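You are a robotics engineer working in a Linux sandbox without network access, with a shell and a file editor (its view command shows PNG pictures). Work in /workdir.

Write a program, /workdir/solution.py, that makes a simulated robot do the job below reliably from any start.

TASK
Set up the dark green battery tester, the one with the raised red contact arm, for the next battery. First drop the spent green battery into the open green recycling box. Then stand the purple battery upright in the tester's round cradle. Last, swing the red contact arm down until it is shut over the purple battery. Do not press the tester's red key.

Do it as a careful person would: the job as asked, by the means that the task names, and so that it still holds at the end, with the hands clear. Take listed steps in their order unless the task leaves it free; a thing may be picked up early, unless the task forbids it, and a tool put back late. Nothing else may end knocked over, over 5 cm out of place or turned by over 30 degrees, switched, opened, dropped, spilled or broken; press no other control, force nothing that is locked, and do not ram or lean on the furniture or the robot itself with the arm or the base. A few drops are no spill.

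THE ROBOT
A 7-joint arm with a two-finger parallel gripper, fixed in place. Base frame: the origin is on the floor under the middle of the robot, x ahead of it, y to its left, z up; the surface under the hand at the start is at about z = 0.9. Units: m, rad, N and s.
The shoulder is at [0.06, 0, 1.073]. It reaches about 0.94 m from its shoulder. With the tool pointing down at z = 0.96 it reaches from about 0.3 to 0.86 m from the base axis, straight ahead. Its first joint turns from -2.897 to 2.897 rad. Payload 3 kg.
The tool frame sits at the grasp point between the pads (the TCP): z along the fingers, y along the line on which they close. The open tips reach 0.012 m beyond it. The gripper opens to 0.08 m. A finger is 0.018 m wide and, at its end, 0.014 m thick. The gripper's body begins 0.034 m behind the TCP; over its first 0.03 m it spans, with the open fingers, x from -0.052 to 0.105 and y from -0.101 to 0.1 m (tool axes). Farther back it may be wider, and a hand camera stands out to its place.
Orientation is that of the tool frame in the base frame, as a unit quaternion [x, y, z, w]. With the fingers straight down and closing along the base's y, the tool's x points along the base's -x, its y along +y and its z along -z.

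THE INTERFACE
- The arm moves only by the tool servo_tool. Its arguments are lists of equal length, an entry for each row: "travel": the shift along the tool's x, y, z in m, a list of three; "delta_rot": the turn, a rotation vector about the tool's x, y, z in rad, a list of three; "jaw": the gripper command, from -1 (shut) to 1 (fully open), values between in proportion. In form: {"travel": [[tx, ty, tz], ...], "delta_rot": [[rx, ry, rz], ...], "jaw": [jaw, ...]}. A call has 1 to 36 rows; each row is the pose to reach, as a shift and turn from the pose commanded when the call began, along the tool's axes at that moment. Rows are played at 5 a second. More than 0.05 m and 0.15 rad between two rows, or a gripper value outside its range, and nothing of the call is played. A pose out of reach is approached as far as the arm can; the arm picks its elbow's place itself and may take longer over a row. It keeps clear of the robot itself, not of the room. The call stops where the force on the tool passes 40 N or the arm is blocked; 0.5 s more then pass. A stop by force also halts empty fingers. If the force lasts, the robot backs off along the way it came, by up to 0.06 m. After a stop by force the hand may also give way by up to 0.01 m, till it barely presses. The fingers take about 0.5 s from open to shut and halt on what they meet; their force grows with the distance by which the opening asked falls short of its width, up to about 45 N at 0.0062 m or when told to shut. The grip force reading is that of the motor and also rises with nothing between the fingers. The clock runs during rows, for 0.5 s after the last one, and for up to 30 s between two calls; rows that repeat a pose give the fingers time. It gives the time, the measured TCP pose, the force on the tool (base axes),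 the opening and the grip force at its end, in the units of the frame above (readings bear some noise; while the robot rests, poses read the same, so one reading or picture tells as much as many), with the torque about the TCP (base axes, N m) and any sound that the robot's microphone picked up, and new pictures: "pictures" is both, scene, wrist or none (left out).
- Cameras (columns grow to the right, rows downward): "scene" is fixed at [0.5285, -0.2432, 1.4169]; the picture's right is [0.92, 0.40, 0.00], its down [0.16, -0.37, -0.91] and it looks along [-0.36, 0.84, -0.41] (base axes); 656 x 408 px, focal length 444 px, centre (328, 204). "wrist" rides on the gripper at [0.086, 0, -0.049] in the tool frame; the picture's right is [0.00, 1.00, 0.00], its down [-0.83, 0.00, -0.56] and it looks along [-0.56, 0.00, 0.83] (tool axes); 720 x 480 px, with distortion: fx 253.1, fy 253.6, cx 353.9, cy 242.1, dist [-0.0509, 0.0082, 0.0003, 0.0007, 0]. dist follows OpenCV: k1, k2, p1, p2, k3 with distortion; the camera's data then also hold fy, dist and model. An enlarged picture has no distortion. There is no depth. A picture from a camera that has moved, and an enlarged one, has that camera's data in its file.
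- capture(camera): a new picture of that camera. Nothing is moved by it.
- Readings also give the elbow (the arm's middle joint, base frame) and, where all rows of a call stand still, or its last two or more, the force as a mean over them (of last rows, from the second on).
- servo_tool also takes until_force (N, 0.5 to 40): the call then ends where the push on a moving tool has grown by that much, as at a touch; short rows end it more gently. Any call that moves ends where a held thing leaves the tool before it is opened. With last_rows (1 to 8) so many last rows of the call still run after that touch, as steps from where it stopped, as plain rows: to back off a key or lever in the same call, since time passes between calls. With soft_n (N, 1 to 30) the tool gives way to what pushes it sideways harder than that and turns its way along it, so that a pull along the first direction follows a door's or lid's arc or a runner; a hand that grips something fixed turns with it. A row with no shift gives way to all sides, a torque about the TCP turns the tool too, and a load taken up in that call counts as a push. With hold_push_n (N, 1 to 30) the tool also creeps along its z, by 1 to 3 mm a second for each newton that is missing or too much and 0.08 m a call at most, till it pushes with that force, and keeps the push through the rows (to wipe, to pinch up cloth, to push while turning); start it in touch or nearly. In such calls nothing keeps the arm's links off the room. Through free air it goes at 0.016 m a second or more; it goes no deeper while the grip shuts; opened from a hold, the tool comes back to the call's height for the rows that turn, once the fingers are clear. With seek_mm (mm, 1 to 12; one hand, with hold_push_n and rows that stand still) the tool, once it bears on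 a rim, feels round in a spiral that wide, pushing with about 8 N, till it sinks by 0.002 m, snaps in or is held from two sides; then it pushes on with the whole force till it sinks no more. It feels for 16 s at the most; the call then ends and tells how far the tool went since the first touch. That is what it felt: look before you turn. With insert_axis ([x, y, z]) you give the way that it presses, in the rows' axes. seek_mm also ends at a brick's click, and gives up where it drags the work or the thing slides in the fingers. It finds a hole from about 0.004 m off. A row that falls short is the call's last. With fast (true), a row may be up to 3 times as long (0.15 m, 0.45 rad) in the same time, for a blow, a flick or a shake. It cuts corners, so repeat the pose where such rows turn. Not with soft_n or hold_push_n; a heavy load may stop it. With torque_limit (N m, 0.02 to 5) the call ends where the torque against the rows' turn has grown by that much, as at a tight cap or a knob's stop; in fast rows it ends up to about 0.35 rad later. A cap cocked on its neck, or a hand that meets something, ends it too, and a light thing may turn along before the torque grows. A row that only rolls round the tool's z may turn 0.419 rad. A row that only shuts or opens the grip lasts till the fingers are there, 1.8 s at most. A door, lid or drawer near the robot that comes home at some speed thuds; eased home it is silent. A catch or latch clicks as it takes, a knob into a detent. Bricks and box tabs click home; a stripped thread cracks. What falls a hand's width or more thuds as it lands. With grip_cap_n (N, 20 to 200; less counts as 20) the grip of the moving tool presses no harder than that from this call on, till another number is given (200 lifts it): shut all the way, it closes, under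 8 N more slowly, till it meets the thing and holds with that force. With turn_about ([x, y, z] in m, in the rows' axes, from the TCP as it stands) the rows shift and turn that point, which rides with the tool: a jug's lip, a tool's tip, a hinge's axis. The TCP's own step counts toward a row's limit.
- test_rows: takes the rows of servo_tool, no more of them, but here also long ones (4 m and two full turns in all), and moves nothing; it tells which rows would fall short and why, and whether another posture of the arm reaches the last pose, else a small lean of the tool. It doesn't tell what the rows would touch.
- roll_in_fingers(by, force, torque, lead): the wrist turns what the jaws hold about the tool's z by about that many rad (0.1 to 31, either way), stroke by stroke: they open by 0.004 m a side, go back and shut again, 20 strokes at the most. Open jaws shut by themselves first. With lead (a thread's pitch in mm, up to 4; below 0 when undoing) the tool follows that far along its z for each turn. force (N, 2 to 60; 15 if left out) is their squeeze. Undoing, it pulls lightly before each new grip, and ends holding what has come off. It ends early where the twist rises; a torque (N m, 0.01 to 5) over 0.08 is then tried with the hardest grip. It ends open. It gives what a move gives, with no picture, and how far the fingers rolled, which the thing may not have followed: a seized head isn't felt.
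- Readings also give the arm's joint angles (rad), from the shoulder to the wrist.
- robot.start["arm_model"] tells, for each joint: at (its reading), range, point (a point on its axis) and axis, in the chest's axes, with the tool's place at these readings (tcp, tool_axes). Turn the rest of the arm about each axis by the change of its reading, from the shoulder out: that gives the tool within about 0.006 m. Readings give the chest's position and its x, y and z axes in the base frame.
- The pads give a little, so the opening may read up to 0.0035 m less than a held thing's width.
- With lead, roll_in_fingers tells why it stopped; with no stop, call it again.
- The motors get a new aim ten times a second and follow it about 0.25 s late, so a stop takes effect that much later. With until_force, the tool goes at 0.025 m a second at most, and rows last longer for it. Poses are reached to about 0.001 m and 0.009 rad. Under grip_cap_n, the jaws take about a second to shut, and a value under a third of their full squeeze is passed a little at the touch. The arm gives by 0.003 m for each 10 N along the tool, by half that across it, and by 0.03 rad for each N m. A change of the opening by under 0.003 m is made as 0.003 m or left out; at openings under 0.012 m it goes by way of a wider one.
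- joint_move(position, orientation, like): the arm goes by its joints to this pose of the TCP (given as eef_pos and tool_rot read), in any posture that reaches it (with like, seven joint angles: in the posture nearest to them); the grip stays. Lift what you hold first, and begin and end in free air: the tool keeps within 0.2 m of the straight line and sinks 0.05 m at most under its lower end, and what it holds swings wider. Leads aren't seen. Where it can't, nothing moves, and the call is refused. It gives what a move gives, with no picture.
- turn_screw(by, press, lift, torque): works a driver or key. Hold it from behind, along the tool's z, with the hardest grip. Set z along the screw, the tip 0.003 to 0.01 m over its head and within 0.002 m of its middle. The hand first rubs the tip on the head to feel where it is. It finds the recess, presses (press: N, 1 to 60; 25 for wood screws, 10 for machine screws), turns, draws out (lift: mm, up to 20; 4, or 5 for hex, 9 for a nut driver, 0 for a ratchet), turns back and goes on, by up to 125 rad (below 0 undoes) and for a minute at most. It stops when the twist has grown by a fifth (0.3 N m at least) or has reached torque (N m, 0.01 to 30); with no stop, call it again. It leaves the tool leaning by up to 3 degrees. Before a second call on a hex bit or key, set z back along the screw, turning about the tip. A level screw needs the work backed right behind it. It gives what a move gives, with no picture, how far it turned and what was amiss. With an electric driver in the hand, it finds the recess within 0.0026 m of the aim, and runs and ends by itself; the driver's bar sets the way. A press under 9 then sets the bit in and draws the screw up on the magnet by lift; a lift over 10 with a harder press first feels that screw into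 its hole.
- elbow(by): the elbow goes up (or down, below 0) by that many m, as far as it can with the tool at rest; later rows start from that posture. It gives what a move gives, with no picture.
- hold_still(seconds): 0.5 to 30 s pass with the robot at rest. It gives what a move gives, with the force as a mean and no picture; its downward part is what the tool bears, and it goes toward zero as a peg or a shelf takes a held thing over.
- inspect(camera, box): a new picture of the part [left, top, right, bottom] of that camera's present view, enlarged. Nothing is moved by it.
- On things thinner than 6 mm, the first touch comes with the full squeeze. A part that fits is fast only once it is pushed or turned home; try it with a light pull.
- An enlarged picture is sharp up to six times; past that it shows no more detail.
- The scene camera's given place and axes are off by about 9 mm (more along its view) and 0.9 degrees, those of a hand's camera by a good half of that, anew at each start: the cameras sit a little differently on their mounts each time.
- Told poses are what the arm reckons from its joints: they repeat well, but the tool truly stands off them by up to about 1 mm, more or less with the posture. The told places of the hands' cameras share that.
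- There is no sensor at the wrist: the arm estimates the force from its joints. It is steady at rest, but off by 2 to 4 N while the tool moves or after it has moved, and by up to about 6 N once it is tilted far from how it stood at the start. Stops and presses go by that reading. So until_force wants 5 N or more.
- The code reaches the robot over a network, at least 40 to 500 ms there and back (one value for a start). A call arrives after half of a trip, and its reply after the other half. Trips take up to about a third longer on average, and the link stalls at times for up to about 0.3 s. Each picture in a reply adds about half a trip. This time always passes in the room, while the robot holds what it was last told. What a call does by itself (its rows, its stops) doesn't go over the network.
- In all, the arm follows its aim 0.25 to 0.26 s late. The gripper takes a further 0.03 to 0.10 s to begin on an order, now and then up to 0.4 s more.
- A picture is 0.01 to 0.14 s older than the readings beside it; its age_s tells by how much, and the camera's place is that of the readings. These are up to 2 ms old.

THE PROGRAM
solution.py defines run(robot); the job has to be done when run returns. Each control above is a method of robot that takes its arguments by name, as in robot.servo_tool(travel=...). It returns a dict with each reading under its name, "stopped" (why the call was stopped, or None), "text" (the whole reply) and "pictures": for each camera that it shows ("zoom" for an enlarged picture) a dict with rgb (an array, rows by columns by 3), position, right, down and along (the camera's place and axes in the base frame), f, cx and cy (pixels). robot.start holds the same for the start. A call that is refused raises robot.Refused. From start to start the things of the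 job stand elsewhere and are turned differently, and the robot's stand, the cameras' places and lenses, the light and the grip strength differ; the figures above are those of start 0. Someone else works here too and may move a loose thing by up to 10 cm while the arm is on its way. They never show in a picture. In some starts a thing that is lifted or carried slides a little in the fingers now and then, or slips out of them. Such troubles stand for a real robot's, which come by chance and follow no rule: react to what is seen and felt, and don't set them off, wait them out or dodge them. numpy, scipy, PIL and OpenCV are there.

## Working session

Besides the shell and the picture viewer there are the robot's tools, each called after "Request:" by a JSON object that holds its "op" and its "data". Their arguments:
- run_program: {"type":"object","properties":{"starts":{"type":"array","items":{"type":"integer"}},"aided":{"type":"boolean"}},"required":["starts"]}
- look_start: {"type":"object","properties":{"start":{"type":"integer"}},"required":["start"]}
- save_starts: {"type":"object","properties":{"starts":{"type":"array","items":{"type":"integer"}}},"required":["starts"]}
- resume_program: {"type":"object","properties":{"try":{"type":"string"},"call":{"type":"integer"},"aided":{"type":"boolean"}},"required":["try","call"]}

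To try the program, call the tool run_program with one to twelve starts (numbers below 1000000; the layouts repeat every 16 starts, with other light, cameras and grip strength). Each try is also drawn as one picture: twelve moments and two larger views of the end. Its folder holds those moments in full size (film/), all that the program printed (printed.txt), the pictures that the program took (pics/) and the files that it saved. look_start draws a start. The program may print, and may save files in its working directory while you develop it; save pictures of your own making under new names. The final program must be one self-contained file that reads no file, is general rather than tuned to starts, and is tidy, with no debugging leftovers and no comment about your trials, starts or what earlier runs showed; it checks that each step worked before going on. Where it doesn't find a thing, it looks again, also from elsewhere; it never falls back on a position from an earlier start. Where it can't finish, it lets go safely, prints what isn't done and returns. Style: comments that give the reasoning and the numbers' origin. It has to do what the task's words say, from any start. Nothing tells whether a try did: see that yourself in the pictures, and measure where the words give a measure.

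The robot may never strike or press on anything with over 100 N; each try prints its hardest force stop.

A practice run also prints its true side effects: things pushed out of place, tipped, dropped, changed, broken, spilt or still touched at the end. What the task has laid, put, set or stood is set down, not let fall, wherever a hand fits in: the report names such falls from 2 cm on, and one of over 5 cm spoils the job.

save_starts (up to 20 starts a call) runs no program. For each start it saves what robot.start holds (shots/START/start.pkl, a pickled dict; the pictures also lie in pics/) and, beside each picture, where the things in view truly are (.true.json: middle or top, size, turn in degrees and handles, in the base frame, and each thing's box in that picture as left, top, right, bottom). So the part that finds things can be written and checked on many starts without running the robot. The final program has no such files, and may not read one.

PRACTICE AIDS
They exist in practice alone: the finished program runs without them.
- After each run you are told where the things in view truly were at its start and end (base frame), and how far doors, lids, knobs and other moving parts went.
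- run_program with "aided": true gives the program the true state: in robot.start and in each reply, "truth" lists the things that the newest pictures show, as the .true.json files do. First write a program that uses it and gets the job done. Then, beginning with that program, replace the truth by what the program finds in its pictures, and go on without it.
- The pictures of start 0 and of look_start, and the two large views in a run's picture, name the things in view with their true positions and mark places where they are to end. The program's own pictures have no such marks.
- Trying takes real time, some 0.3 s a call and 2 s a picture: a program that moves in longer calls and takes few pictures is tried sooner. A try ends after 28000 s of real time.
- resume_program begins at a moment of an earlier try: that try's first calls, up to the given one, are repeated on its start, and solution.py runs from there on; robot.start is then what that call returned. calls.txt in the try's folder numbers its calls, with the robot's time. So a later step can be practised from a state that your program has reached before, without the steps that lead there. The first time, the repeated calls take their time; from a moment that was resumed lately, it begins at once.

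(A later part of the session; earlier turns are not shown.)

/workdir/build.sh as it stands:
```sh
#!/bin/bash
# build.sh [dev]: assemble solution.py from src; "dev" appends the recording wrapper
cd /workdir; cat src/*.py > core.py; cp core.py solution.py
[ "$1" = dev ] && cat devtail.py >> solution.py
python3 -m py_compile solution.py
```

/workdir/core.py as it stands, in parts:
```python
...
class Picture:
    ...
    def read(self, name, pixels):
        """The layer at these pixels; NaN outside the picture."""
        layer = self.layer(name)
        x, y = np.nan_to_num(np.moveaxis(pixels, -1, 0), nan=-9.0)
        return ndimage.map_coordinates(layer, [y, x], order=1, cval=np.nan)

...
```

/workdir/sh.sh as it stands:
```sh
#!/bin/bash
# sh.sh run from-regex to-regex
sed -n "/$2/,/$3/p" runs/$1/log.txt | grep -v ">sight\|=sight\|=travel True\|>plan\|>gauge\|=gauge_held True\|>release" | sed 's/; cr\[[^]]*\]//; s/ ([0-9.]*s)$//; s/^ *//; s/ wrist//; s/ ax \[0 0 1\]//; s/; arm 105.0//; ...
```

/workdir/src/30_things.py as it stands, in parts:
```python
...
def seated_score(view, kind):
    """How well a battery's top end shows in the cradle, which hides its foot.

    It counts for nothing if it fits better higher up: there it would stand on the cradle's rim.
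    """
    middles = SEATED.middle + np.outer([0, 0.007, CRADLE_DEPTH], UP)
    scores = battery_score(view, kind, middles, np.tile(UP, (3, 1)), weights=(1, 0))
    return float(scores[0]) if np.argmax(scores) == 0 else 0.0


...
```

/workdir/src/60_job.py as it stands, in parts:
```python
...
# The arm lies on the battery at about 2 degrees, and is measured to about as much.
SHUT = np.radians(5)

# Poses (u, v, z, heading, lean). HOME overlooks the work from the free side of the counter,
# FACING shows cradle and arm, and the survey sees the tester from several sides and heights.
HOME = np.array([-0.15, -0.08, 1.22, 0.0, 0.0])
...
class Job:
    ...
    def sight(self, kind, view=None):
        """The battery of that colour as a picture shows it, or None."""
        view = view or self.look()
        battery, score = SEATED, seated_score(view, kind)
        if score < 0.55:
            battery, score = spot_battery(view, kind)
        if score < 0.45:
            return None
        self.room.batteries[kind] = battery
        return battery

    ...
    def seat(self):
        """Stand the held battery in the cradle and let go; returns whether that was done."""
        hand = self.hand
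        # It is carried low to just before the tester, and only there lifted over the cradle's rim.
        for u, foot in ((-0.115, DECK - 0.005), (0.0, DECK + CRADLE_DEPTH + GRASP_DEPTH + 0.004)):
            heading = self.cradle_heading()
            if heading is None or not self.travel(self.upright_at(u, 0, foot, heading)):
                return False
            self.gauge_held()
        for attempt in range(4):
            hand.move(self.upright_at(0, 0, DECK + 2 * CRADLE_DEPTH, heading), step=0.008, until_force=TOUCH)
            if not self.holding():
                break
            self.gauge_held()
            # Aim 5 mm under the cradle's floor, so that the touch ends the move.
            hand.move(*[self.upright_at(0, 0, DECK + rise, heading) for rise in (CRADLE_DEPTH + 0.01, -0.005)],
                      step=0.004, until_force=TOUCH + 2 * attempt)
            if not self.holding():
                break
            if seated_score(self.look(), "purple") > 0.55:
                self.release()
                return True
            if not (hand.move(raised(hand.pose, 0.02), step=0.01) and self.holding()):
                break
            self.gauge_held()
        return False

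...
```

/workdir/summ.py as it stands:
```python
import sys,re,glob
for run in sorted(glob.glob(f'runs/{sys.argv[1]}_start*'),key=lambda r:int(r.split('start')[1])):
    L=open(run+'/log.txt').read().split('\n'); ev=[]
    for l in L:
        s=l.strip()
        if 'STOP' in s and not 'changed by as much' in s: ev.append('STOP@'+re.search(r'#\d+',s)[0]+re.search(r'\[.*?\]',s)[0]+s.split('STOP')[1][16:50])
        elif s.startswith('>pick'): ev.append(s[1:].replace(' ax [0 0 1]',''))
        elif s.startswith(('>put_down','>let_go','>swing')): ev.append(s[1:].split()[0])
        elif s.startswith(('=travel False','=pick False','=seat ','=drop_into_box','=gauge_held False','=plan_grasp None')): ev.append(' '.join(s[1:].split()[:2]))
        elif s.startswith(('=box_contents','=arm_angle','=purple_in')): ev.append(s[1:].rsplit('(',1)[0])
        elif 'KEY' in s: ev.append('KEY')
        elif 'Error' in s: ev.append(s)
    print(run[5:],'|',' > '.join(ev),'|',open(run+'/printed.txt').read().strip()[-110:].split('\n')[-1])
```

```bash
                      for view in views], 0)
''','''    scores = block_score(view, "red", middles, axes, PADDLE_HALF, (0.001, 0.002, 0.004))
''')
open('/workdir/src/30_things.py','w').write(s)
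s=open('/workdir/devtail.py').read()
s=s.replace("'box_contents', 'seated_score')","'box_contents', 'seated_score', 'purple_in_cradle')").replace("'best_pose', 'holding')","'best_pose', 'holding', 'rests', 'first_views')")
open('/workdir/devtail.py','w').write(s)
s=open('/workdir/summ.py').read()
s=s.replace("'>recover'","'>let_go'").replace("('=box_contents','=arm_angle')","('=box_contents','=arm_angle','=purple_in')")
open('/workdir/summ.py','w').write(s)
E
./build.sh dev; cat ovl.py | head -20
cat > t_seated.py <<'E'
import pickle,glob,numpy as np
from core import *
for run in sorted(glob.glob('runs/0[01][089]_start*')):
    try: L=pickle.load(open(run+'/log.pkl','rb'))
    except Exception: continue
    out=[]
    for k,e in enumerate(L):
        if e['cam']!='wrist' or k<3: continue
        v=View(Picture(e['pic']),e['frame'],e['mount'])
        for kind in ('green','purple'):
            m=SEATED.middle+np.outer([0,.007,.013],UP)
            sc=battery_score(v,kind,m,np.tile(UP,(3,1)),weights=(1,0))
            if sc.max()>.4: out.append('%d%s%s'%(k,kind[0],np.round(sc,2)))
    print(run[5:],' '.join(out),'| pic %.2f'%purple_in_cradle(v))
E
python3 t_seated.py
```

```text
import core as c, numpy as np, cv2, pickle, sys, itertools
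def view(e): 
    return c.View(c.Picture(e['pic']), e['frame'], e['mount'] if e['cam']=='wrist' else np.zeros(6))
def draw(img, v, blocks, col=(255,0,255), s=1):
    for b in blocks:
        lo=np.maximum(b[0:6:2],[-1,-.9,.9]); hi=np.minimum(b[1:6:2],[1,.9,1.6])
        cs=list(itertools.product(*zip(lo,hi)))
        for a,bb in itertools.combinations(range(8),2):
            if bin(a^bb).count('1')==1:
                P=v.project(np.linspace(cs[a],cs[bb],40))*s
                for p,q in zip(P,P[1:]):
                    if np.isfinite(p).all() and np.isfinite(q).all() and np.abs(np.r_[p,q]).max()<1500*s: cv2.line(img,tuple(np.round(p).astype(int).tolist()),tuple(np.round(q).astype(int).tolist()),col,1)
if __name__=='__main__':
    L=pickle.load(open('runs/009_start5/log.pkl','rb'))
    ims=[]
    for e in L[-4:-1]:
        img=np.ascontiguousarray((255*(e['pic']['rgb'][...,::-1]/255.)**.7).astype(np.uint8)); draw(img,view(e),c.FIXTURES[-6:-2]); ims.append(img[:480]); print(e['pose'])
    e=L[-1]; img=np.zeros((480,720,3),np.uint8); x=e['pic']['rgb'][...,::-1]; img[:x.shape[0],:x.shape[1]]=x; draw(img,view(e),c.FIXTURES[-6:-2]); ims.append(img)
    cv2.imwrite('v/a.png',np.vstack([np.hstack(ims[:2]),np.hstack(ims[2:])]))
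def tri(views, pix, x0):
008_start0 3g[0.59 0.22 0.16] 4g[0.65 0.26 0.19] 5g[0.65 0.26 0.19] 6g[0.7  0.27 0.2 ] | pic 0.00
008_start1 3g[0.47 0.16 0.09] 4g[0.58 0.22 0.15] 5g[0.6  0.24 0.17] 6g[0.61 0.26 0.19] | pic 0.00
008_start5 3g[0.58 0.23 0.16] 4g[0.64 0.25 0.18] 5g[0.65 0.25 0.18] 6g[0.69 0.28 0.2 ] 17p[0.27 0.41 0.54] 18p[0.94 0.54 0.52] 19p[0.91 0.47 0.34] 20p[0.89 0.44 0.31] 22p[0.5  0.28 0.15] | pic 0.96
009_start5 3g[0.57 0.22 0.15] 4g[0.63 0.25 0.18] 5g[0.53 0.19 0.12] 6g[0.64 0.25 0.18] | pic 0.00
010_start0 3g[0.61 0.21 0.15] 4g[0.69 0.27 0.2 ] 5g[0.68 0.27 0.2 ] 6g[0.69 0.26 0.18] 31p[0.26 0.38 0.45] 32p[0.37 0.51 0.76] 34p[0.27 0.34 0.4 ] 35p[0.37 0.53 0.75] 37p[0.35 0.36 0.49] 38p[0.37 0.53 0.75] 40p[0.27 0.35 0.46] 41p[0.42 0.47 0.61] | pic 0.21
010_start1 3g[0.48 0.16 0.09] 4g[0.64 0.25 0.19] 5g[0.64 0.26 0.19] 6g[0.6  0.25 0.18] 13p[0.46 0.38 0.44] 14p[0.83 0.44 0.37] 15p[0.88 0.44 0.34] 16p[0.47 0.26 0.13] | pic 0.61
010_start2 3g[0.53 0.18 0.11] 4g[0.65 0.23 0.16] 5g[0.66 0.23 0.16] 6g[0.65 0.23 0.16] 13p[0.32 0.5  0.55] 14p[0.92 0.52 0.4 ] 15p[0.96 0.49 0.36] 16p[0.47 0.25 0.14] | pic 0.93
010_start3 3g[0.5  0.17 0.1 ] 4g[0.61 0.23 0.17] 5g[0.64 0.26 0.19] 6g[0.64 0.26 0.19] 17p[0.47 0.38 0.44] 18p[0.79 0.38 0.31] 19p[0.75 0.36 0.29] | pic 0.61
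010_start4 3g[0.47 0.17 0.1 ] 4g[0.58 0.2  0.15] 5g[0.63 0.23 0.16] 6g[0.65 0.23 0.16] 24p[0.23 0.34 0.43] 25p[0.34 0.44 0.69] 27p[0.22 0.36 0.44] 28p[0.37 0.49 0.7 ] 30p[0.23 0.35 0.43] 31p[0.36 0.49 0.68] 33p[0.23 0.34 0.43] 34p[0.37 0.45 0.73] | pic 0.00
010_start6 3g[0.43 0.14 0.07] 4g[0.6  0.21 0.14] 5g[0.63 0.23 0.16] 6g[0.63 0.22 0.15] 12p[0.32 0.39 0.41] 13p[0.77 0.39 0.31] 14p[0.67 0.27 0.21] | pic 0.78
```

```bash
cd /workdir && python3 - <<'E'
s=open('/workdir/src/30_things.py').read()
s=s.replace('''    It counts for nothing if it fits better higher up: there it would stand on the cradle's rim.''','''    It counts for nothing unless it fits clearly worse higher up, as if standing on the cradle's rim.''')
s=s.replace("if np.argmax(scores) == 0 else 0.0","if scores[0] > scores[1:].max() + 0.15 else 0.0")
open('/workdir/src/30_things.py','w').write(s)
s=open('/workdir/src/60_job.py').read()
s=s.replace("        if score < 0.55:\n            battery, score = spot_battery","        if score < FAIR_FIT:\n            battery, score = spot_battery").replace("        if score < 0.45:\n            return None","        if score < FAIR_FIT:\n            return None").replace('"purple") > 0.55','"purple") > FAIR_FIT')
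s=s.replace('''SHUT = np.radians(5)
''','''SHUT = np.radians(5)
# Print and glare hide up to half of a label's outline; a chance patch of colour fits a third of it.
FAIR_FIT = 0.45
''')
open('/workdir/src/60_job.py','w').write(s)
E
./build.sh dev
```

```text
(no output)
```

Request:
{"op": "run_program", "data": {"starts": [0,4,7,8,9,42,12,13], "aided": true}}

```text
start 0: the program ran to its end; ended at 124 s after 136 calls; force stops 0; side effects: none; picture: runs/013_start0/film.png
truly, at the start (base frame, m): battery middle [0.267, 0.536, 0.965], turned -135.0 degrees; battery recycling box middle [0.361, 0.636, 0.965], turned -47.0 degrees; battery middle [0.307, 0.218, 0.93], turned 119.0 degrees; battery cradle top [0.267, 0.536, 0.935], turned -45.0 degrees; battery tester contact arm middle [0.307, 0.576, 1.052], turned to 105.0 degrees (shut 0.0, open 105.0); soap press lever middle [0.042, 0.65, 1.217], turned to -0.0 degrees (shut 0.0, open 55.0); soap press ram middle [0.069, 0.677, 1.051], slid to 0.0 (shut 0.0, open 0.037); battery test key middle [0.304, 0.46, 0.942], slid to -0.0 (shut 0.0, open 0.003); soap press punch middle [0.069, 0.677, 1.001], slid to -0.0 (shut 0.0, open 0.01); soap bar middle [-0.013, 0.477, 0.913], turned -45.0 degrees; light bulb middle [0.38, 0.281, 0.956], turned -135.0 degrees; duster middle [0.207, 0.867, 1.309], its own corners [[0.125, 0.938, 1.238], [0.271, 0.789, 1.242], [0.284, 0.801, 1.24], [0.139, 0.95, 1.242]], 13% lying open; soap bar middle [-0.091, 0.555, 0.913], turned -45.0 degrees
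truly, at the end (base frame, m): battery recycling box middle [0.358, 0.634, 0.965], turned -46.0 degrees; battery middle [0.268, 0.537, 0.965], turned 130.0 degrees; battery cradle top [0.267, 0.536, 0.935], turned -45.0 degrees; battery tester contact arm middle [0.262, 0.531, 1.006], turned to 2.8 degrees (shut 0.0, open 105.0); battery test key middle [0.304, 0.46, 0.942], slid to -0.0 (shut 0.0, open 0.003); light bulb middle [0.38, 0.281, 0.956], turned -135.0 degrees; soap press lever middle [0.042, 0.65, 1.217], turned to -0.0 degrees (shut 0.0, open 55.0); light bulb middle [0.437, 0.225, 0.956], turned -135.0 degrees; soap press ram middle [0.069, 0.677, 1.051], slid to 0.0 (shut 0.0, open 0.037); soap bar middle [-0.013, 0.477, 0.913], turned -45.0 degrees; soap press punch middle [0.069, 0.677, 1.001], slid to -0.0 (shut 0.0, open 0.01); light bulb middle [0.494, 0.168, 0.956], turned -135.0 degrees; bulb test key middle [0.55, 0.274, 0.957], slid to -0.0 (shut 0.0, open 0.003)
truly, parts that move: battery tester contact arm turns from 0 (shut) to 105 (open) degrees: 105 at the start, 2.2 to 105 on the way, 2.8 at the end; soap press lever turns from 0 (shut) to 55 (open) degrees: -0 at the start, -0 to -0 on the way, -0 at the end; soap press ram slides from 0 (shut) to 37 (open) mm: 0 at the start, 0 to 0 on the way, 0 at the end; battery test key slides from 0 (shut) to 3 (open) mm: -0 at the start, -0 to -0 on the way, -0 at the end; soap press punch slides from 0 (shut) to 10 (open) mm: -0 at the start, -0 to -0 on the way, -0 at the end; bulb test key slides from 0 (shut) to 3 (open) mm: -0 at the start, -0 to -0 on the way, -0 at the end
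Done.

start 4: the program ran to its end; ended at 240 s after 298 calls; force stops 0; side effects: none; picture: runs/013_start4/film.png
truly, at the start (base frame, m): battery middle [0.267, 0.536, 0.965], turned -135.0 degrees; battery recycling box middle [0.492, 0.53, 0.965], turned -45.0 degrees; battery middle [0.303, 0.129, 0.93], turned -66.0 degrees; battery cradle top [0.267, 0.536, 0.935], turned -45.0 degrees; battery tester contact arm middle [0.307, 0.576, 1.052], turned to 105.0 degrees (shut 0.0, open 105.0); soap press lever middle [0.042, 0.65, 1.217], turned to -0.0 degrees (shut 0.0, open 55.0); battery test key middle [0.304, 0.46, 0.942], slid to -0.0 (shut 0.0, open 0.003); light bulb middle [0.38, 0.281, 0.956], turned -135.0 degrees; soap press ram middle [0.069, 0.677, 1.051], slid to 0.0 (shut 0.0, open 0.037); light bulb middle [0.437, 0.225, 0.956], turned -135.0 degrees
truly, at the end (base frame, m): battery recycling box middle [0.491, 0.529, 0.965], turned -45.0 degrees; battery middle [0.267, 0.535, 0.965], turned 176.0 degrees; battery cradle top [0.267, 0.536, 0.935], turned -45.0 degrees; battery tester contact arm middle [0.262, 0.531, 1.006], turned to 2.8 degrees (shut 0.0, open 105.0); battery test key middle [0.304, 0.46, 0.942], slid to -0.0 (shut 0.0, open 0.003); light bulb middle [0.38, 0.281, 0.956], turned -135.0 degrees; soap press lever middle [0.042, 0.65, 1.217], turned to -0.0 degrees (shut 0.0, open 55.0); soap bar middle [0.05, 0.414, 0.913], turned -45.0 degrees; light bulb middle [0.437, 0.225, 0.956], turned -135.0 degrees; soap press ram middle [0.069, 0.677, 1.051], slid to 0.0 (shut 0.0, open 0.037); soap press punch middle [0.069, 0.677, 1.001], slid to -0.0 (shut 0.0, open 0.01); soap bar middle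 [-0.028, 0.491, 0.913], turned -45.0 degrees; light bulb middle [0.494, 0.168, 0.956], turned -135.0 degrees; bulb test key middle [0.55, 0.274, 0.957], slid to -0.0 (shut 0.0, open 0.003)
truly, parts that move: battery tester contact arm turns from 0 (shut) to 105 (open) degrees: 105 at the start, 2.3 to 105 on the way, 2.8 at the end; soap press lever turns from 0 (shut) to 55 (open) degrees: -0 at the start, -0 to -0 on the way, -0 at the end; battery test key slides from 0 (shut) to 3 (open) mm: -0 at the start, -0 to -0 on the way, -0 at the end; soap press ram slides from 0 (shut) to 37 (open) mm: 0 at the start, 0 to 0 on the way, 0 at the end; bulb test key slides from 0 (shut) to 3 (open) mm: -0 at the start, -0 to -0 on the way, -0 at the end; soap press punch slides from 0 (shut) to 10 (open) mm: -0 at the start, -0 to -0 on the way, -0 at the end
Done.

start 7: the program ran to its end; ended at 83 s after 87 calls; force stops 0; side effects: none; picture: runs/013_start7/film.png
truly, at the start (base frame, m): battery middle [0.267, 0.536, 0.965], turned -135.0 degrees; battery recycling box middle [0.486, 0.517, 0.965], turned 105.0 degrees; battery middle [0.217, 0.286, 0.93], turned 131.0 degrees; battery cradle top [0.267, 0.536, 0.935], turned -45.0 degrees; battery tester contact arm middle [0.307, 0.576, 1.052], turned to 105.0 degrees (shut 0.0, open 105.0); soap press lever middle [0.042, 0.65, 1.217], turned to -0.0 degrees (shut 0.0, open 55.0); soap press ram middle [0.069, 0.677, 1.051], slid to 0.0 (shut 0.0, open 0.037); soap press punch middle [0.069, 0.677, 1.001], slid to -0.0 (shut 0.0, open 0.01); soap bar middle [0.011, 0.453, 0.913], turned -45.0 degrees; soap bar middle [-0.067, 0.531, 0.913], turned -45.0 degrees
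truly, at the end (base frame, m): battery recycling box middle [0.484, 0.515, 0.965], turned 105.0 degrees; battery middle [0.267, 0.536, 0.965], turned 178.0 degrees; battery cradle top [0.267, 0.536, 0.935], turned -45.0 degrees; battery tester contact arm middle [0.262, 0.531, 1.005], turned to 1.4 degrees (shut 0.0, open 105.0); battery test key middle [0.304, 0.46, 0.942], slid to -0.0 (shut 0.0, open 0.003); light bulb middle [0.38, 0.281, 0.956], turned -135.0 degrees; soap press lever middle [0.042, 0.65, 1.217], turned to -0.0 degrees (shut 0.0, open 55.0); light bulb middle [0.437, 0.225, 0.956], turned -135.0 degrees; soap press ram middle [0.069, 0.677, 1.051], slid to 0.0 (shut 0.0, open 0.037); soap bar middle [0.011, 0.453, 0.913], turned -45.0 degrees; soap press punch middle [0.069, 0.677, 1.001], slid to -0.0 (shut 0.0, open 0.01); light bulb middle [0.494, 0.168, 0.956], turned -135.0 degrees; bulb test key middle [0.55, 0.274, 0.957], slid to -0.0 (shut 0.0, open 0.003); soap bar middle [-0.067, 0.531, 0.913], turned -45.0 degrees
truly, parts that move: battery tester contact arm turns from 0 (shut) to 105 (open) degrees: 105 at the start, 1.4 to 105 on the way, 1.4 at the end; soap press lever turns from 0 (shut) to 55 (open) degrees: -0 at the start, -0 to -0 on the way, -0 at the end; soap press ram slides from 0 (shut) to 37 (open) mm: 0 at the start, 0 to 0 on the way, 0 at the end; soap press punch slides from 0 (shut) to 10 (open) mm: -0 at the start, -0 to -0 on the way, -0 at the end; battery test key slides from 0 (shut) to 3 (open) mm: -0 at the start, -0 to -0 on the way, -0 at the end; bulb test key slides from 0 (shut) to 3 (open) mm: -0 at the start, -0 to -0 on the way, -0 at the end
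Done.

start 8: the program ran to its end; ended at 126 s after 95 calls; force stops 0; side effects: none; picture: runs/013_start8/film.png
truly, at the start (base frame, m): battery middle [0.267, 0.536, 0.965], turned -135.0 degrees; battery recycling box middle [0.355, 0.658, 0.965], turned 142.0 degrees; battery middle [0.271, 0.278, 0.93], turned -39.0 degrees; battery cradle top [0.267, 0.536, 0.935], turned -45.0 degrees; battery tester contact arm middle [0.307, 0.576, 1.052], turned to 105.0 degrees (shut 0.0, open 105.0); light bulb middle [0.38, 0.281, 0.956], turned -135.0 degrees; light bulb middle [0.437, 0.225, 0.956], turned -135.0 degrees; light bulb middle [0.494, 0.168, 0.956], turned -135.0 degrees; battery test key middle [0.304, 0.46, 0.942], slid to -0.0 (shut 0.0, open 0.003); bulb test key middle [0.55, 0.274, 0.957], slid to -0.0 (shut 0.0, open 0.003)
truly, at the end (base frame, m): battery recycling box middle [0.35, 0.656, 0.965], turned 142.0 degrees; battery middle [0.268, 0.537, 0.965], turned -25.0 degrees; battery cradle top [0.267, 0.536, 0.935], turned -45.0 degrees; battery tester contact arm middle [0.262, 0.531, 1.005], turned to 1.4 degrees (shut 0.0, open 105.0); battery test key middle [0.304, 0.46, 0.942], slid to -0.0 (shut 0.0, open 0.003); light bulb middle [0.38, 0.281, 0.956], turned -135.0 degrees; soap press lever middle [0.042, 0.65, 1.217], turned to -0.0 degrees (shut 0.0, open 55.0); light bulb middle [0.437, 0.225, 0.956], turned -135.0 degrees; soap press ram middle [0.069, 0.677, 1.051], slid to 0.0 (shut 0.0, open 0.037); soap press punch middle [0.069, 0.677, 1.001], slid to -0.0 (shut 0.0, open 0.01); light bulb middle [0.494, 0.168, 0.956], turned -135.0 degrees; bulb test key middle [0.55, 0.274, 0.957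], slid to -0.0 (shut 0.0, open 0.003); soap bar middle [-0.062, 0.525, 0.913], turned -45.0 degrees
truly, parts that move: battery tester contact arm turns from 0 (shut) to 105 (open) degrees: 105 at the start, 1.4 to 105 on the way, 1.4 at the end; battery test key slides from 0 (shut) to 3 (open) mm: -0 at the start, -0 to -0 on the way, -0 at the end; bulb test key slides from 0 (shut) to 3 (open) mm: -0 at the start, -0 to -0 on the way, -0 at the end; soap press lever turns from 0 (shut) to 55 (open) degrees: -0 at the start, -0 to -0 on the way, -0 at the end; soap press ram slides from 0 (shut) to 37 (open) mm: 0 at the start, 0 to 0 on the way, 0 at the end; soap press punch slides from 0 (shut) to 10 (open) mm: -0 at the start, -0 to -0 on the way, -0 at the end
Done.

start 9: the program ran to its end; ended at 389 s after 821 calls; force stops 0; side effects: none; picture: runs/013_start9/film.png
truly, at the start (base frame, m): battery middle [0.303, 0.501, 0.965], turned -135.0 degrees; battery recycling box middle [0.501, 0.511, 0.965], turned -146.0 degrees; battery middle [0.361, 0.026, 0.93], turned -26.0 degrees; battery cradle top [0.303, 0.501, 0.935], turned -45.0 degrees; battery tester contact arm middle [0.342, 0.54, 1.052], turned to 105.0 degrees (shut 0.0, open 105.0); light bulb middle [0.416, 0.246, 0.956], turned -135.0 degrees; light bulb middle [0.472, 0.19, 0.956], turned -135.0 degrees; light bulb middle [0.529, 0.133, 0.956], turned -135.0 degrees; bulb test key middle [0.585, 0.239, 0.957], slid to -0.0 (shut 0.0, open 0.003); battery test key middle [0.339, 0.424, 0.942], slid to -0.0 (shut 0.0, open 0.003)
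truly, at the end (base frame, m): battery recycling box middle [0.499, 0.509, 0.965], turned -146.0 degrees; battery middle [0.364, 0.029, 0.93], turned -30.0 degrees; battery cradle top [0.303, 0.501, 0.935], turned -45.0 degrees; battery tester contact arm middle [0.342, 0.54, 1.052], turned to 105.0 degrees (shut 0.0, open 105.0); battery test key middle [0.339, 0.424, 0.942], slid to -0.0 (shut 0.0, open 0.003); light bulb middle [0.416, 0.246, 0.956], turned -135.0 degrees; soap press lever middle [0.078, 0.615, 1.217], turned to -0.0 degrees (shut 0.0, open 55.0); soap bar middle [0.093, 0.371, 0.913], turned -45.0 degrees; light bulb middle [0.472, 0.19, 0.956], turned -135.0 degrees; soap press ram middle [0.105, 0.642, 1.051], slid to 0.0 (shut 0.0, open 0.037); soap press punch middle [0.105, 0.642, 1.001], slid to -0.0 (shut 0.0, open 0.01); soap bar middle [0.015, 0.449, 0.913], turned -45.0 degrees; light bulb middle [0.529, 0.133, 0.956], turned -135.0 degrees; bulb test key middle [0.585, 0.239, 0.957], slid to -0.0 (shut 0.0, open 0.003)
truly, parts that move: battery tester contact arm turns from 0 (shut) to 105 (open) degrees: 105 at the start, 105 to 105 on the way, 105 at the end; bulb test key slides from 0 (shut) to 3 (open) mm: -0 at the start, -0 to -0 on the way, -0 at the end; battery test key slides from 0 (shut) to 3 (open) mm: -0 at the start, -0 to -0 on the way, -0 at the end; soap press lever turns from 0 (shut) to 55 (open) degrees: -0 at the start, -0 to -0 on the way, -0 at the end; soap press ram slides from 0 (shut) to 37 (open) mm: 0 at the start, 0 to 0 on the way, 0 at the end; soap press punch slides from 0 (shut) to 10 (open) mm: -0 at the start, -0 to -0 on the way, -0 at the end
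Stopped: the purple battery could not be seated.
Not done: stand the purple battery in the cradle; shut the contact arm.

start 42: the program ran to its end; ended at 14 s after 56 calls; force stops 0; side effects: soap press lever is still touched; picture: runs/013_start42/film.png
truly, at the start (base frame, m): battery middle [0.16, 0.618, 0.965], turned -90.0 degrees; battery recycling box middle [0.157, 0.77, 0.965], turned -2.0 degrees; battery middle [0.418, 0.326, 0.93], turned 58.0 degrees; battery cradle top [0.16, 0.618, 0.935], turned 0.0 degrees; battery tester contact arm middle [0.16, 0.674, 1.052], turned to 105.0 degrees (shut 0.0, open 105.0); soap press lever middle [-0.08, 0.54, 1.217], turned to -0.0 degrees (shut 0.0, open 55.0); soap press ram middle [-0.08, 0.578, 1.051], slid to 0.0 (shut 0.0, open 0.037); soap press punch middle [-0.08, 0.578, 1.001], slid to -0.0 (shut 0.0, open 0.01); duster middle [-0.117, 0.809, 1.309], its own corners [[-0.225, 0.802, 1.238], [-0.016, 0.799, 1.242], [-0.016, 0.817, 1.24], [-0.223, 0.82, 1.242]], 13% lying open; engraver head middle [-0.35, 0.639, 1.067], slid to 0.1 (shut -0.05, open 0.105); engraver start key middle [-0.34, 0.518, 0.977], slid to -0.0 (shut 0.0, open 0.003); soap bar middle [-0.033, 0.378, 0.913], turned 0.0 degrees; engraver guard middle [-0.45, 0.605, 1.071], turned to -0.0 degrees (shut 0.0, open 95.0); duster middle [-0.378, 0.809, 1.309], its own corners [[-0.484, 0.801, 1.233], [-0.28, 0.799, 1.247], [-0.279, 0.818, 1.237], [-0.485, 0.812, 1.249]], 13% lying open; soap bar middle [0.077, 0.378, 0.913], turned 0.0 degrees; door plate middle [-0.37, 0.368, 0.901], turned 0.0 degrees
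truly, at the end (base frame, m): battery middle [0.16, 0.618, 0.965], turned -90.0 degrees; battery recycling box middle [0.157, 0.77, 0.965], turned -2.0 degrees; battery middle [0.418, 0.326, 0.93], turned 58.0 degrees; battery cradle top [0.16, 0.618, 0.935], turned 0.0 degrees; battery tester contact arm middle [0.16, 0.674, 1.052], turned to 105.0 degrees (shut 0.0, open 105.0); soap press lever middle [-0.08, 0.535, 1.213], turned to 3.1 degrees (shut 0.0, open 55.0); soap press ram middle [-0.08, 0.578, 1.049], slid to 0.002 (shut 0.0, open 0.037); soap press punch middle [-0.08, 0.578, 0.999], slid to -0.0 (shut 0.0, open 0.01); engraver head middle [-0.35, 0.639, 1.067], slid to 0.1 (shut -0.05, open 0.105); duster middle [-0.117, 0.809, 1.309], its own corners [[-0.225, 0.802, 1.238], [-0.016, 0.799, 1.242], [-0.016, 0.817, 1.24], [-0.223, 0.82, 1.242]], 13% lying open; engraver start key middle [-0.34, 0.518, 0.977], slid to -0.0 (shut 0.0, open 0.003); soap bar middle [-0.033, 0.378, 0.913], turned 0.0 degrees; engraver guard middle [-0.45, 0.605, 1.071], turned to -0.0 degrees (shut 0.0, open 95.0); soap bar middle [0.077, 0.378, 0.913], turned 0.0 degrees; duster middle [-0.378, 0.809, 1.309], its own corners [[-0.484, 0.801, 1.233], [-0.28, 0.799, 1.247], [-0.279, 0.818, 1.237], [-0.485, 0.812, 1.249]], 13% lying open; door plate middle [-0.37, 0.368, 0.901], turned 0.0 degrees
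truly, parts that move: battery tester contact arm turns from 0 (shut) to 105 (open) degrees: 105 at the start, 105 to 105 on the way, 105 at the end; soap press lever turns from 0 (shut) to 55 (open) degrees: -0 at the start, -0 to 3.2 on the way, 3.1 at the end; soap press ram slides from 0 (shut) to 37 (open) mm: 0 at the start, 0 to 2.1 on the way, 2 at the end; soap press punch slides from 0 (shut) to 10 (open) mm: -0 at the start, -0 to -0 on the way, -0 at the end; engraver head slides from -50 (shut) to 105 (open) mm: 100 at the start, 100 to 100 on the way, 100 at the end; engraver start key slides from 0 (shut) to 3 (open) mm: -0 at the start, -0 to -0 on the way, -0 at the end; engraver guard turns from 0 (shut) to 95 (open) degrees: -0 at the start, -0 to -0 on the way, -0 at the end
Stopped: the tester could not be measured.
Not done: find the tester; drop the green battery into the box; stand the purple battery in the cradle; shut the contact arm.

start 12: the program ran to its end; ended at 94 s after 78 calls; force stops 0; side effects: none; picture: runs/013_start12/film.png
truly, at the start (base frame, m): battery middle [0.303, 0.571, 0.965], turned -135.0 degrees; battery recycling box middle [0.521, 0.557, 0.965], turned 35.0 degrees; battery middle [0.286, 0.439, 0.93], turned -29.0 degrees; battery cradle top [0.303, 0.571, 0.935], turned -45.0 degrees; battery tester contact arm middle [0.342, 0.611, 1.052], turned to 105.0 degrees (shut 0.0, open 105.0); soap press lever middle [0.078, 0.686, 1.217], turned to -0.0 degrees (shut 0.0, open 55.0); soap bar middle [0.021, 0.513, 0.913], turned -45.0 degrees; soap press ram middle [0.105, 0.713, 1.051], slid to 0.0 (shut 0.0, open 0.037); soap bar middle [-0.057, 0.591, 0.913], turned -45.0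 degrees; soap press punch middle [0.105, 0.713, 1.001], slid to -0.0 (shut 0.0, open 0.01)
truly, at the end (base frame, m): battery recycling box middle [0.519, 0.555, 0.965], turned 35.0 degrees; battery middle [0.302, 0.572, 0.965], turned -29.0 degrees; battery cradle top [0.303, 0.571, 0.935], turned -45.0 degrees; battery tester contact arm middle [0.298, 0.566, 1.006], turned to 2.8 degrees (shut 0.0, open 105.0); battery test key middle [0.339, 0.495, 0.942], slid to -0.0 (shut 0.0, open 0.003); light bulb middle [0.416, 0.317, 0.956], turned -135.0 degrees; soap press lever middle [0.078, 0.686, 1.217], turned to -0.0 degrees (shut 0.0, open 55.0); light bulb middle [0.472, 0.26, 0.956], turned -135.0 degrees; soap press ram middle [0.105, 0.713, 1.051], slid to 0.0 (shut 0.0, open 0.037); soap bar middle [0.021, 0.513, 0.913], turned -45.0 degrees; soap press punch middle [0.105, 0.713, 1.001], slid to -0.0 (shut 0.0, open 0.01); light bulb middle [0.529, 0.204, 0.956], turned -135.0 degrees; bulb test key middle [0.585, 0.31, 0.957], slid to -0.0 (shut 0.0, open 0.003)
truly, parts that move: battery tester contact arm turns from 0 (shut) to 105 (open) degrees: 105 at the start, 1.4 to 105 on the way, 2.8 at the end; soap press lever turns from 0 (shut) to 55 (open) degrees: -0 at the start, -0 to -0 on the way, -0 at the end; soap press ram slides from 0 (shut) to 37 (open) mm: 0 at the start, 0 to 0 on the way, 0 at the end; soap press punch slides from 0 (shut) to 10 (open) mm: -0 at the start, -0 to -0 on the way, -0 at the end; battery test key slides from 0 (shut) to 3 (open) mm: -0 at the start, -0 to -0 on the way, -0 at the end; bulb test key slides from 0 (shut) to 3 (open) mm: -0 at the start, -0 to -0 on the way, -0 at the end
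Done.

start 13: the program ran to its end; ended at 88 s after 81 calls; force stops 0; side effects: none; picture: runs/013_start13/film.png
truly, at the start (base frame, m): battery middle [0.267, 0.536, 0.965], turned -135.0 degrees; battery recycling box middle [0.481, 0.528, 0.965], turned 34.0 degrees; battery middle [0.128, 0.308, 0.93], turned 2.0 degrees; battery cradle top [0.267, 0.536, 0.935], turned -45.0 degrees; battery tester contact arm middle [0.307, 0.576, 1.052], turned to 105.0 degrees (shut 0.0, open 105.0); soap press lever middle [0.042, 0.65, 1.217], turned to -0.0 degrees (shut 0.0, open 55.0); soap press ram middle [0.069, 0.677, 1.051], slid to 0.0 (shut 0.0, open 0.037); soap press punch middle [0.069, 0.677, 1.001], slid to -0.0 (shut 0.0, open 0.01); soap bar middle [-0.016, 0.479, 0.913], turned -45.0 degrees; soap bar middle [-0.093, 0.557, 0.913], turned -45.0 degrees; battery test key middle [0.304, 0.46, 0.942], slid to -0.0 (shut 0.0, open 0.003); duster middle [0.206, 0.867, 1.309], its own corners [[0.125, 0.938, 1.238], [0.271, 0.789, 1.242], [0.284, 0.801, 1.24], [0.139, 0.95, 1.242]], 13% lying open
truly, at the end (base frame, m): battery recycling box middle [0.479, 0.526, 0.965], turned 34.0 degrees; battery middle [0.268, 0.537, 0.965], turned 18.0 degrees; battery cradle top [0.267, 0.536, 0.935], turned -45.0 degrees; battery tester contact arm middle [0.262, 0.531, 1.006], turned to 2.8 degrees (shut 0.0, open 105.0); battery test key middle [0.304, 0.46, 0.942], slid to -0.0 (shut 0.0, open 0.003); light bulb middle [0.38, 0.282, 0.956], turned -135.0 degrees; soap press lever middle [0.042, 0.65, 1.217], turned to -0.0 degrees (shut 0.0, open 55.0); light bulb middle [0.437, 0.225, 0.956], turned -135.0 degrees;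 soap press ram middle [0.069, 0.677, 1.051], slid to 0.0 (shut 0.0, open 0.037); soap bar middle [-0.016, 0.479, 0.913], turned -45.0 degrees; soap press punch middle [0.069, 0.677, 1.001], slid to -0.0 (shut 0.0, open 0.01); light bulb middle [0.494, 0.168, 0.956], turned -135.0 degrees; bulb test key middle [0.55, 0.274, 0.957], slid to -0.0 (shut 0.0, open 0.003)
truly, parts that move: battery tester contact arm turns from 0 (shut) to 105 (open) degrees: 105 at the start, 1.7 to 105 on the way, 2.8 at the end; soap press lever turns from 0 (shut) to 55 (open) degrees: -0 at the start, -0 to -0 on the way, -0 at the end; soap press ram slides from 0 (shut) to 37 (open) mm: 0 at the start, 0 to 0 on the way, 0 at the end; soap press punch slides from 0 (shut) to 10 (open) mm: -0 at the start, -0 to -0 on the way, -0 at the end; battery test key slides from 0 (shut) to 3 (open) mm: -0 at the start, -0 to -0 on the way, -0 at the end; bulb test key slides from 0 (shut) to 3 (open) mm: -0 at the start, -0 to -0 on the way, -0 at the end
Done.
```

```bash
cd /workdir; python3 summ.py 013 | cut -c1-1500; ./sh.sh 013_start42 '>find_tester' 'ZZZ' 200 | head -50
```

```text
013_start0 | pick green B([0 0 0.965]) > travel False > drop_into_box False > let_go > put_down > pick green B([-0.1896 -0.08 0.93]) > drop_into_box True > box_contents 0.0003  > pick purple B([-0.1963 -0.2519 0.93]) > seat False > let_go > put_down > pick purple B([-0.1901 -0.0791 0.93]) > seat True > swing > arm_angle (0.0262, 0.6077)  > purple_in_cradle 0.8482  | Done.
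013_start4 | pick green B([0 0 0.965]) > drop_into_box True > box_contents 0  > travel False > pick purple B([-0.2625 -0.3059 0.93]) > pick False > let_go > pick purple B([-0.2643 -0.3108 0.93]) > STOP@#113[-0.2317 -0.1416 0.97 1.307 0.3987]9: the held thing left the tool; t > travel False > seat False > let_go > pick purple B([-0.2424 -0.1971 0.93]) > pick False > let_go > pick purple B([-0.2432 -0.1994 0.93]) > pick False > let_go > pick purple B([-0.2433 -0.1988 0.93]) > pick False > let_go > pick purple B([-0.2428 -0.1985 0.93]) > pick False > let_go > pick purple B([-0.2429 -0.1984 0.93]) > pick False > let_go > pick purple B([-0.2434 -0.1994 0.93]) > pick False > let_go > pick purple B([-0.2431 -0.1988 0.93]) > pick False > let_go > pick purple B([-0.2429 -0.1988 0.93]) > seat True > swing > arm_angle (0.0262, 0.6017)  > purple_in_cradle 0.6587  | Done.
013_start7 | pick green B([0 0 0.965]) > drop_into_box True > box_contents 0.0001  > pick purple B([-0.2098 -0.1381 0.93]) > seat True > swing > arm_angle (0.0349, 0.706)  > purple_in_cradle 0.5369  | Done.
013_start8 | pick green B([0 0 0.965]) > drop_into_box True > box_contents 0.0001  > pick purple B([-0.1785 -0.1821 0.93]) > travel False > pick False > let_go > travel False > pick purple B([-0.1809 -0.1821 0.93]) > seat True > swing > arm_angle (0.0262, 0.6225)  > purple_in_cradle 0.9493  | Done.
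013_start9 | pick green B([0 0 0.965]) > STOP@#25[0.0002 0.0006 1.02 0.0011 0.4008]5: the held thing left the tool; t > pick False > let_go > pick green B([0 0 0.965]) > drop_into_box True > box_contents 0.0002  > pick purple B([-0.2883 -0.3693 0.93]) > pick False > let_go > pick purple B([-0.2963 -0.3767 0.93]) > travel False > seat False > let_go > put_down > pick purple B([-0.2943 -0.3769 0.93]) > travel False > seat False > let_go > put_down > pick purple B([-0.2947 -0.3765 0.93]) > travel False > seat False > let_go > put_down > pick purple B([-0.2955 -0.3767 0.93]) > travel False > seat False > let_go > put_down > pick purple B([-0.2948 -0.376 0.93]) > travel False > seat False > let_go > put_down > pick purple B([-0.2955 -0.3756 0.93]) > pick False > let_go > pick purple B([-0.2951 -0.3752 0.93]) > travel False > seat False > let_go > put_down > pick purple B([-0.2954 -0.3758 0.93]) > travel False > seat False > let_go > put_down > pick purple B([-0.2935 -0.3756 0.93]) > travel False > seat False > let_go > put_down > pick purple B([-0.2931 -0.3758 0.93]) > travel False > seat False > let_go > put_down > pick purple B([-0.2922 -0.3758 0.93]) > travel False > seat False > let_go > put_down > pick purple B([-0.2916 -0.3761 0.93]) > travel False > seat False > let_go > put_down > pick purple B([-0.2921 -0.3757 0.93]) > travel False > seat False > let_go > put_down > pick purple B([-0.2914 -0.3767 0.93]) > travel False > seat False > let_go > put_down > pick purple B([-0.2
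013_start12 | pick green B([0 0 0.965]) > drop_into_box True > box_contents 0.0003  > pick purple B([-0.1029 -0.0794 0.93]) > seat True > swing > arm_angle (0.0698, 0.6257)  > purple_in_cradle 0.9615  | Done.
013_start13 | pick green B([0 0 0.965]) > drop_into_box True > box_contents 0.0002  > pick purple B([-0.26 -0.0612 0.93]) > seat True > swing > arm_angle (0.0262, 0.6391)  > purple_in_cradle 0.9553  | Done.
013_start42 | travel False > travel False > travel False > travel False > travel False > travel False > travel False > travel False > travel False > travel False > travel False | the tester; drop the green battery into the box; stand the purple battery in the cradle; shut the contact arm.
>find_tester
=spot_tester ([0.1565 0.621 1.564], 0.843)
>edge_away
#1 r3 t 1.2 [-0.1013 0.278 1.22 -1.564 -0] F [0.5 0.6 -1.9] w 0.0799 g 0.1 q [1.9 -0 0 1.7 0 1.5 1.9]  
>travel [-0.15 -0.08 1.22 0 0]
#2 test row 1, 2 (row 1: the arm would meet the robot's body; short by 0.096 m and 0.0 rad; another posture of
#3 test row 1, 2, 3 (row 1: the arm would meet the robot's body; short by 0.096 m and 0.0 rad; another posture
#4 test row 1, 2 (row 1: the arm would meet the robot's body; short by 0.096 m and 0.0 rad; another posture of
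#5 test row 1, 2 (row 1: the arm would meet the robot's body; short by 0.096 m and 0.0 rad; another posture of
#6 test row 1, 2 (row 1: the arm would meet the robot's body; short by 0.096 m and 0.0 rad; another posture of
=travel False
>travel [-0.05 -0.09 1.13 0.7 0]
#7 test row 1, 2, 3 (row 1: the arm would meet the robot's body; short by 0.096 m and 0.0 rad; another posture
#8 test row 1, 2 (row 1: the arm would meet the robot's body; short by 0.096 m and 0.0 rad; another posture of
#9 test row 1, 2, 3 (row 1: the arm would meet the robot's body; short by 0.096 m and 0.0 rad; another posture
#10 test row 1, 2 (row 1: the arm would meet the robot's body; short by 0.096 m and 0.0 rad; another posture of
#11 test row 1, 2 (row 1: the arm would meet the robot's body; short by 0.096 m and 0.0 rad; another posture of
=travel False
>travel [-0.05 0 1.13 -0.7 0]
#12 test row 1, 2 (row 1: the arm would meet the robot's body; short by 0.096 m and 0.0 rad; another posture of
#13 test row 1, 2 (row 1: the arm would meet the robot's body; short by 0.096 m and 0.0 rad; another posture of
#14 test row 1, 2 (row 1: the arm would meet the robot's body; short by 0.096 m and 0.0 rad; another posture of
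#15 test row 1, 2 (row 1: the arm would meet the robot's body; short by 0.096 m and 0.0 rad; another posture of
#16 test row 1 (row 1: the arm would meet the robot's body; short by 0.096 m and 0.0 rad; another posture of th
=travel False
>travel [-0.07 -0.03 1.08 0 0.35]
#17 test row 1, 2, 3 (row 1: the arm would meet the robot's body; short by 0.096 m and 0.0 rad; another posture
#18 test row 1, 2 (row 1: the arm would meet the robot's body; short by 0.096 m and 0.0 rad; another posture of
#19 test row 1, 2, 3 (row 1: the arm would meet the robot's body; short by 0.096 m and 0.0 rad; another posture
#20 test row 1, 2, 3 (row 1: the arm would meet the robot's body; short by 0.096 m and 0.0 rad; another posture
#21 test row 1, 2 (row 1: the arm would meet the robot's body; short by 0.096 m and 0.0 rad; another posture of
=travel False
>travel [-0.0214 0 1.026 0 0.4]
#22 test row 1, 2, 3 (row 1: the arm would meet the robot's body; short by 0.096 m and 0.0 rad; another posture
#23 test row 1, 2 (row 1: the arm would meet the robot's body; short by 0.096 m and 0.0 rad; another posture of
#24 test row 1, 2, 3, 4, 5, 6 (row 1: the arm would meet the robot's body; short by 0.096 m and 0.0 rad; anothe
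#25 test row 1, 2 (row 1: the arm would meet the robot's body; short by 0.096 m and 0.0 rad; another posture of
#26 test row 1, 2 (row 1: the arm would meet the robot's body; short by 0.096 m and 0.0 rad; another posture of
=travel False
>travel [-0.15 -0.08 1.22 0 0]
#27 test row 1, 2 (row 1: the arm would meet the robot's body; short by 0.096 m and 0.0 rad; another posture of
#28 test row 1, 2, 3 (row 1: the arm would meet the robot's body; short by 0.096 m and 0.0 rad; another posture
#29 test row 1, 2 (row 1: the arm would meet the robot's body; short by 0.096 m and 0.0 rad; another posture of
#30 test row 1, 2 (row 1: the arm would meet the robot's body; short by 0.096 m and 0.0 rad; another posture of
#31 test row 1, 2 (row 1: the arm would meet the robot's body; short by 0.096 m and 0.0 rad; another posture of
=travel False
>travel [-0.05 -0.09 1.13 0.7 0]
#32 test row 1, 2, 3 (row 1: the arm would meet the robot's body; short by 0.096 m and 0.0 rad; another posture
#33 test row 1, 2 (row 1: the arm would meet the robot's body; short by 0.096 m and 0.0 rad; another posture of
#34 test row 1, 2, 3 (row 1: the arm would meet the robot's body; short by 0.096 m and 0.0 rad; another posture
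```

```bash
cd /workdir && ./sh.sh 013_start9 '>load_purple' 'ZZZ' 200 | head -70
```

```text
>load_purple
>pick purple B([-0.2883 -0.3693 0.93])
#49 r1 t 54.3 [0.1695 -0.1335 1.075 -0.0005 0.1987] F [0.4 1.4 1.2] w 0.0621 g 0 q [0.7 0.4 0.2 1.6 -0.1 1 0.1]  
#50 test row 4, 5 (row 4: the arm would meet the robot's body; short by 0.046 m and 0.017 rad; another posture 
#51 test row 4, 5 (row 4: the arm would meet the robot's body; short by 0.066 m and 0.052 rad; another posture 
#52 test row 5 (row 5: the arm would meet the robot's body; short by 0.041 m and 0.0 rad; another posture of th
#53 test row 4, 5 (row 4: the arm would meet the robot's body; short by 0.069 m and 0.087 rad; another posture 
=plan_grasp [-0.2883 -0.3693 0.94 0.5236 0.4]
>travel [-0.3069 -0.38 0.9907 0.5236 0.4]
#56 r21 t 61.1 [-0.3075 -0.3795 0.9917 0.5226 0.3977] F [0.5 1.3 0.6] w 0.0621 g 0 q [0.3 -0.9 -0.5 3 -0 0.8 -1.4]  
#57 PIC 11 ery[0.1145 -0.1496 0.92] t90; box[0.1449 -0.1334 0.965] t0; ery[-0.2944 -0.3769 0.93] t0
=seated_score 0
=spot_battery (B([-0.2955 -0.3776 0.93]), 0.8856)
#58 test row 3 (row 3: joint 2, 4 at its end (1 is at the shoulder); short by 0.037 m and 0.0 rad; another post
#59 test row 2, 3 (row 2: joint 2, 4 at its end (1 is at the shoulder); short by 0.004 m and 0.209 rad; another
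=plan_grasp [-0.2955 -0.3776 0.94 0.2618 0.4]
>travel [-0.3162 -0.3832 0.9907 0.2618 0.4]
#62 r3 t 64 [-0.3166 -0.3823 0.9906 0.2617 0.4] F [0 1.6 2] w 0.0621 g 0 q [0.6 -1.3 -1.1 3 -0.8 1 -0.6]  
#63 PIC 12 ery[0.1145 -0.1496 0.92] t90; box[0.1449 -0.1334 0.965] t0; ery[-0.2944 -0.3769 0.93] t0
=seated_score 0
=spot_battery (B([-0.2954 -0.3769 0.93]), 0.8991)
#64 r6 t 66 [-0.3087 -0.38 0.9723 0.2635 0.4006] F [0.1 1.5 2.2] w 0.0621 g 0.1 q [0.7 -1.4 -1.2 3 -1 1 -0.5]  out of reach, approached as far as the arm can: row 3 (row 3: the arm would meet the robo
=pick False
>let_go
#65 r1 t 66.9 [-0.3088 -0.3801 0.9723 0.2635 0.4006] F [-0.1 1.5 2.4] w 0.0621 g 0.1 q [0.7 -1.4 -1.2 3 -1 1 -0.5]  
#66 r4 t 68.5 [-0.3294 -0.3854 1.023 0.2632 0.3997] F [0.6 1.6 1.2] w 0.0621 g 0 q [0.7 -1.5 -1 3 -0.8 1.2 -0.5]  
>find purple
#67 PIC 13 ery[0.1145 -0.1496 0.92] t90; box[0.1449 -0.1334 0.965] t0; ery[-0.2944 -0.3769 0.93] t0
=seated_score 0
=spot_battery (B([-0.2963 -0.3767 0.93]), 0.8282)
=find B([-0.2963 -0.3767 0.93])
>pick purple B([-0.2963 -0.3767 0.93])
#68 r1 t 69.8 [-0.3294 -0.3859 1.023 0.2635 0.4006] F [0.8 0.9 1] w 0.0621 g 0 q [0.7 -1.5 -1 3 -0.8 1.2 -0.5]  
#69 test row 1, 2 (row 1: the arm would meet the robot's body; short by 0.014 m and 0.105 rad; another posture 
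#70 test row 1, 2, 3 (row 1: the arm would meet the robot's body; short by 0.003 m and 0.052 rad; another postu
#71 test row 2 (row 2: the arm would meet the robot's body; short by 0.037 m and 0.0 rad; another posture of th
#72 test row 1, 2, 3 (row 1: the arm would meet the robot's body; short by 0.008 m and 0.157 rad; another postu
=plan_grasp [-0.2963 -0.3767 0.94 0.5236 0.4]
>travel [-0.3148 -0.3874 0.9907 0.5236 0.4]
#75 r3 t 72.3 [-0.3155 -0.3879 0.9903 0.5241 0.3992] F [-0.1 1.5 2.5] w 0.0621 g 0.1 q [0.8 -1.4 -1.2 2.9 -0.9 1.2 -0.8]  
#76 PIC 14 ery[0.1145 -0.1496 0.92] t90; box[0.1449 -0.1334 0.965] t0; ery[-0.2944 -0.3769 0.93] t0
=seated_score 0
=spot_battery (B([-0.2947 -0.3775 0.93]), 0.9007)
#77 r6 t 76 [-0.295 -0.3779 0.9402 0.5229 0.3989] F [0 0.3 0.4] w 0.0621 g 0.1 q [0.8 -1.2 -1.3 3 -1 0.9 -0.8]  
#78 r1 t 77.1 [-0.2951 -0.3778 0.9403 0.5229 0.3989] F [0 0.4 0.3] w 0.0322 g 34.7 q [0.8 -1.2 -1.3 3 -1 0.9 -0.8]  
#79 r3 t 78.4 [-0.2947 -0.3771 0.965 0.5244 0.4004] F [-0.8 1.4 -0.5] w 0.0322 g 34.8 q [0.8 -1.2 -1.2 3 -0.9 1 -0.8]  
=pick True
>seat
>cradle_heading
=cradle_heading 0
>travel [-0.1155 0 0.9703 0 0.3989]
#81 test row 2, 3, 4, 5 (row 2: the arm would meet the robot's body; short by 0.094 m and 0.105 rad; another po
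#82 test row 2, 3, 4, 5, 6 (row 2: the arm would meet the robot's body; short by 0.094 m and 0.122 rad; another
#83 test row 1, 2, 3 (row 1: the arm would meet the robot's body; short by 0.097 m and 0.122 rad; another postu
#84 test row 2, 3, 4, 5, 6, 7 (row 2: the arm would meet the robot's body; short by 0.061 m and 0.0 rad; anothe
#85 test row 2, 3, 4, 5, 6 (row 2: the arm would meet the robot's body; short by 0.069 m and 0.105 rad; another
#86 test row 2, 3, 4, 5, 6, 7 (row 2: the arm would meet the robot's body; short by 0.083 m and 0.0 rad; anothe
=travel False
=seat False
>let_go
>put_down
#87 test row 1, 2, 3, 4 (row 1: the arm would meet the robot's body; short by 0.073 m and 0.122 rad; another po
#88 test row 1, 2, 3, 4 (row 1: the arm would meet the robot's body; short by 0.073 m and 0.105 rad; another po
#89 test row 1, 2, 3, 4 (row 1: the arm would meet the robot's body; short by 0.074 m and 0.122 rad; another po
#90 test row 1, 2, 3, 4 (row 1: the arm would meet the robot's body; short by 0.086 m and 0.14 rad; another pos
#91 test row 1, 2, 3 (row 1: the arm would meet the robot's body; short by 0.106 m and 0.192 rad; another postu
#92 test row 1, 2, 3, 4 (row 1: the arm would meet the robot's body; short by 0.063 m and 0.0 rad; another post
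#93 test row 1, 2, 3, 4 (row 1: the arm would meet the robot's body; short by 0.079 m and 0.262 rad; another po
#94 test row 1, 2, 3 (row 1: the arm would meet the robot's body; short by 0.106 m and 0.192 rad; another postu
#95 test row 1, 2, 3, 4 (row 1: the arm would meet the robot's body; short by 0.086 m and 0.122 rad; another po
```

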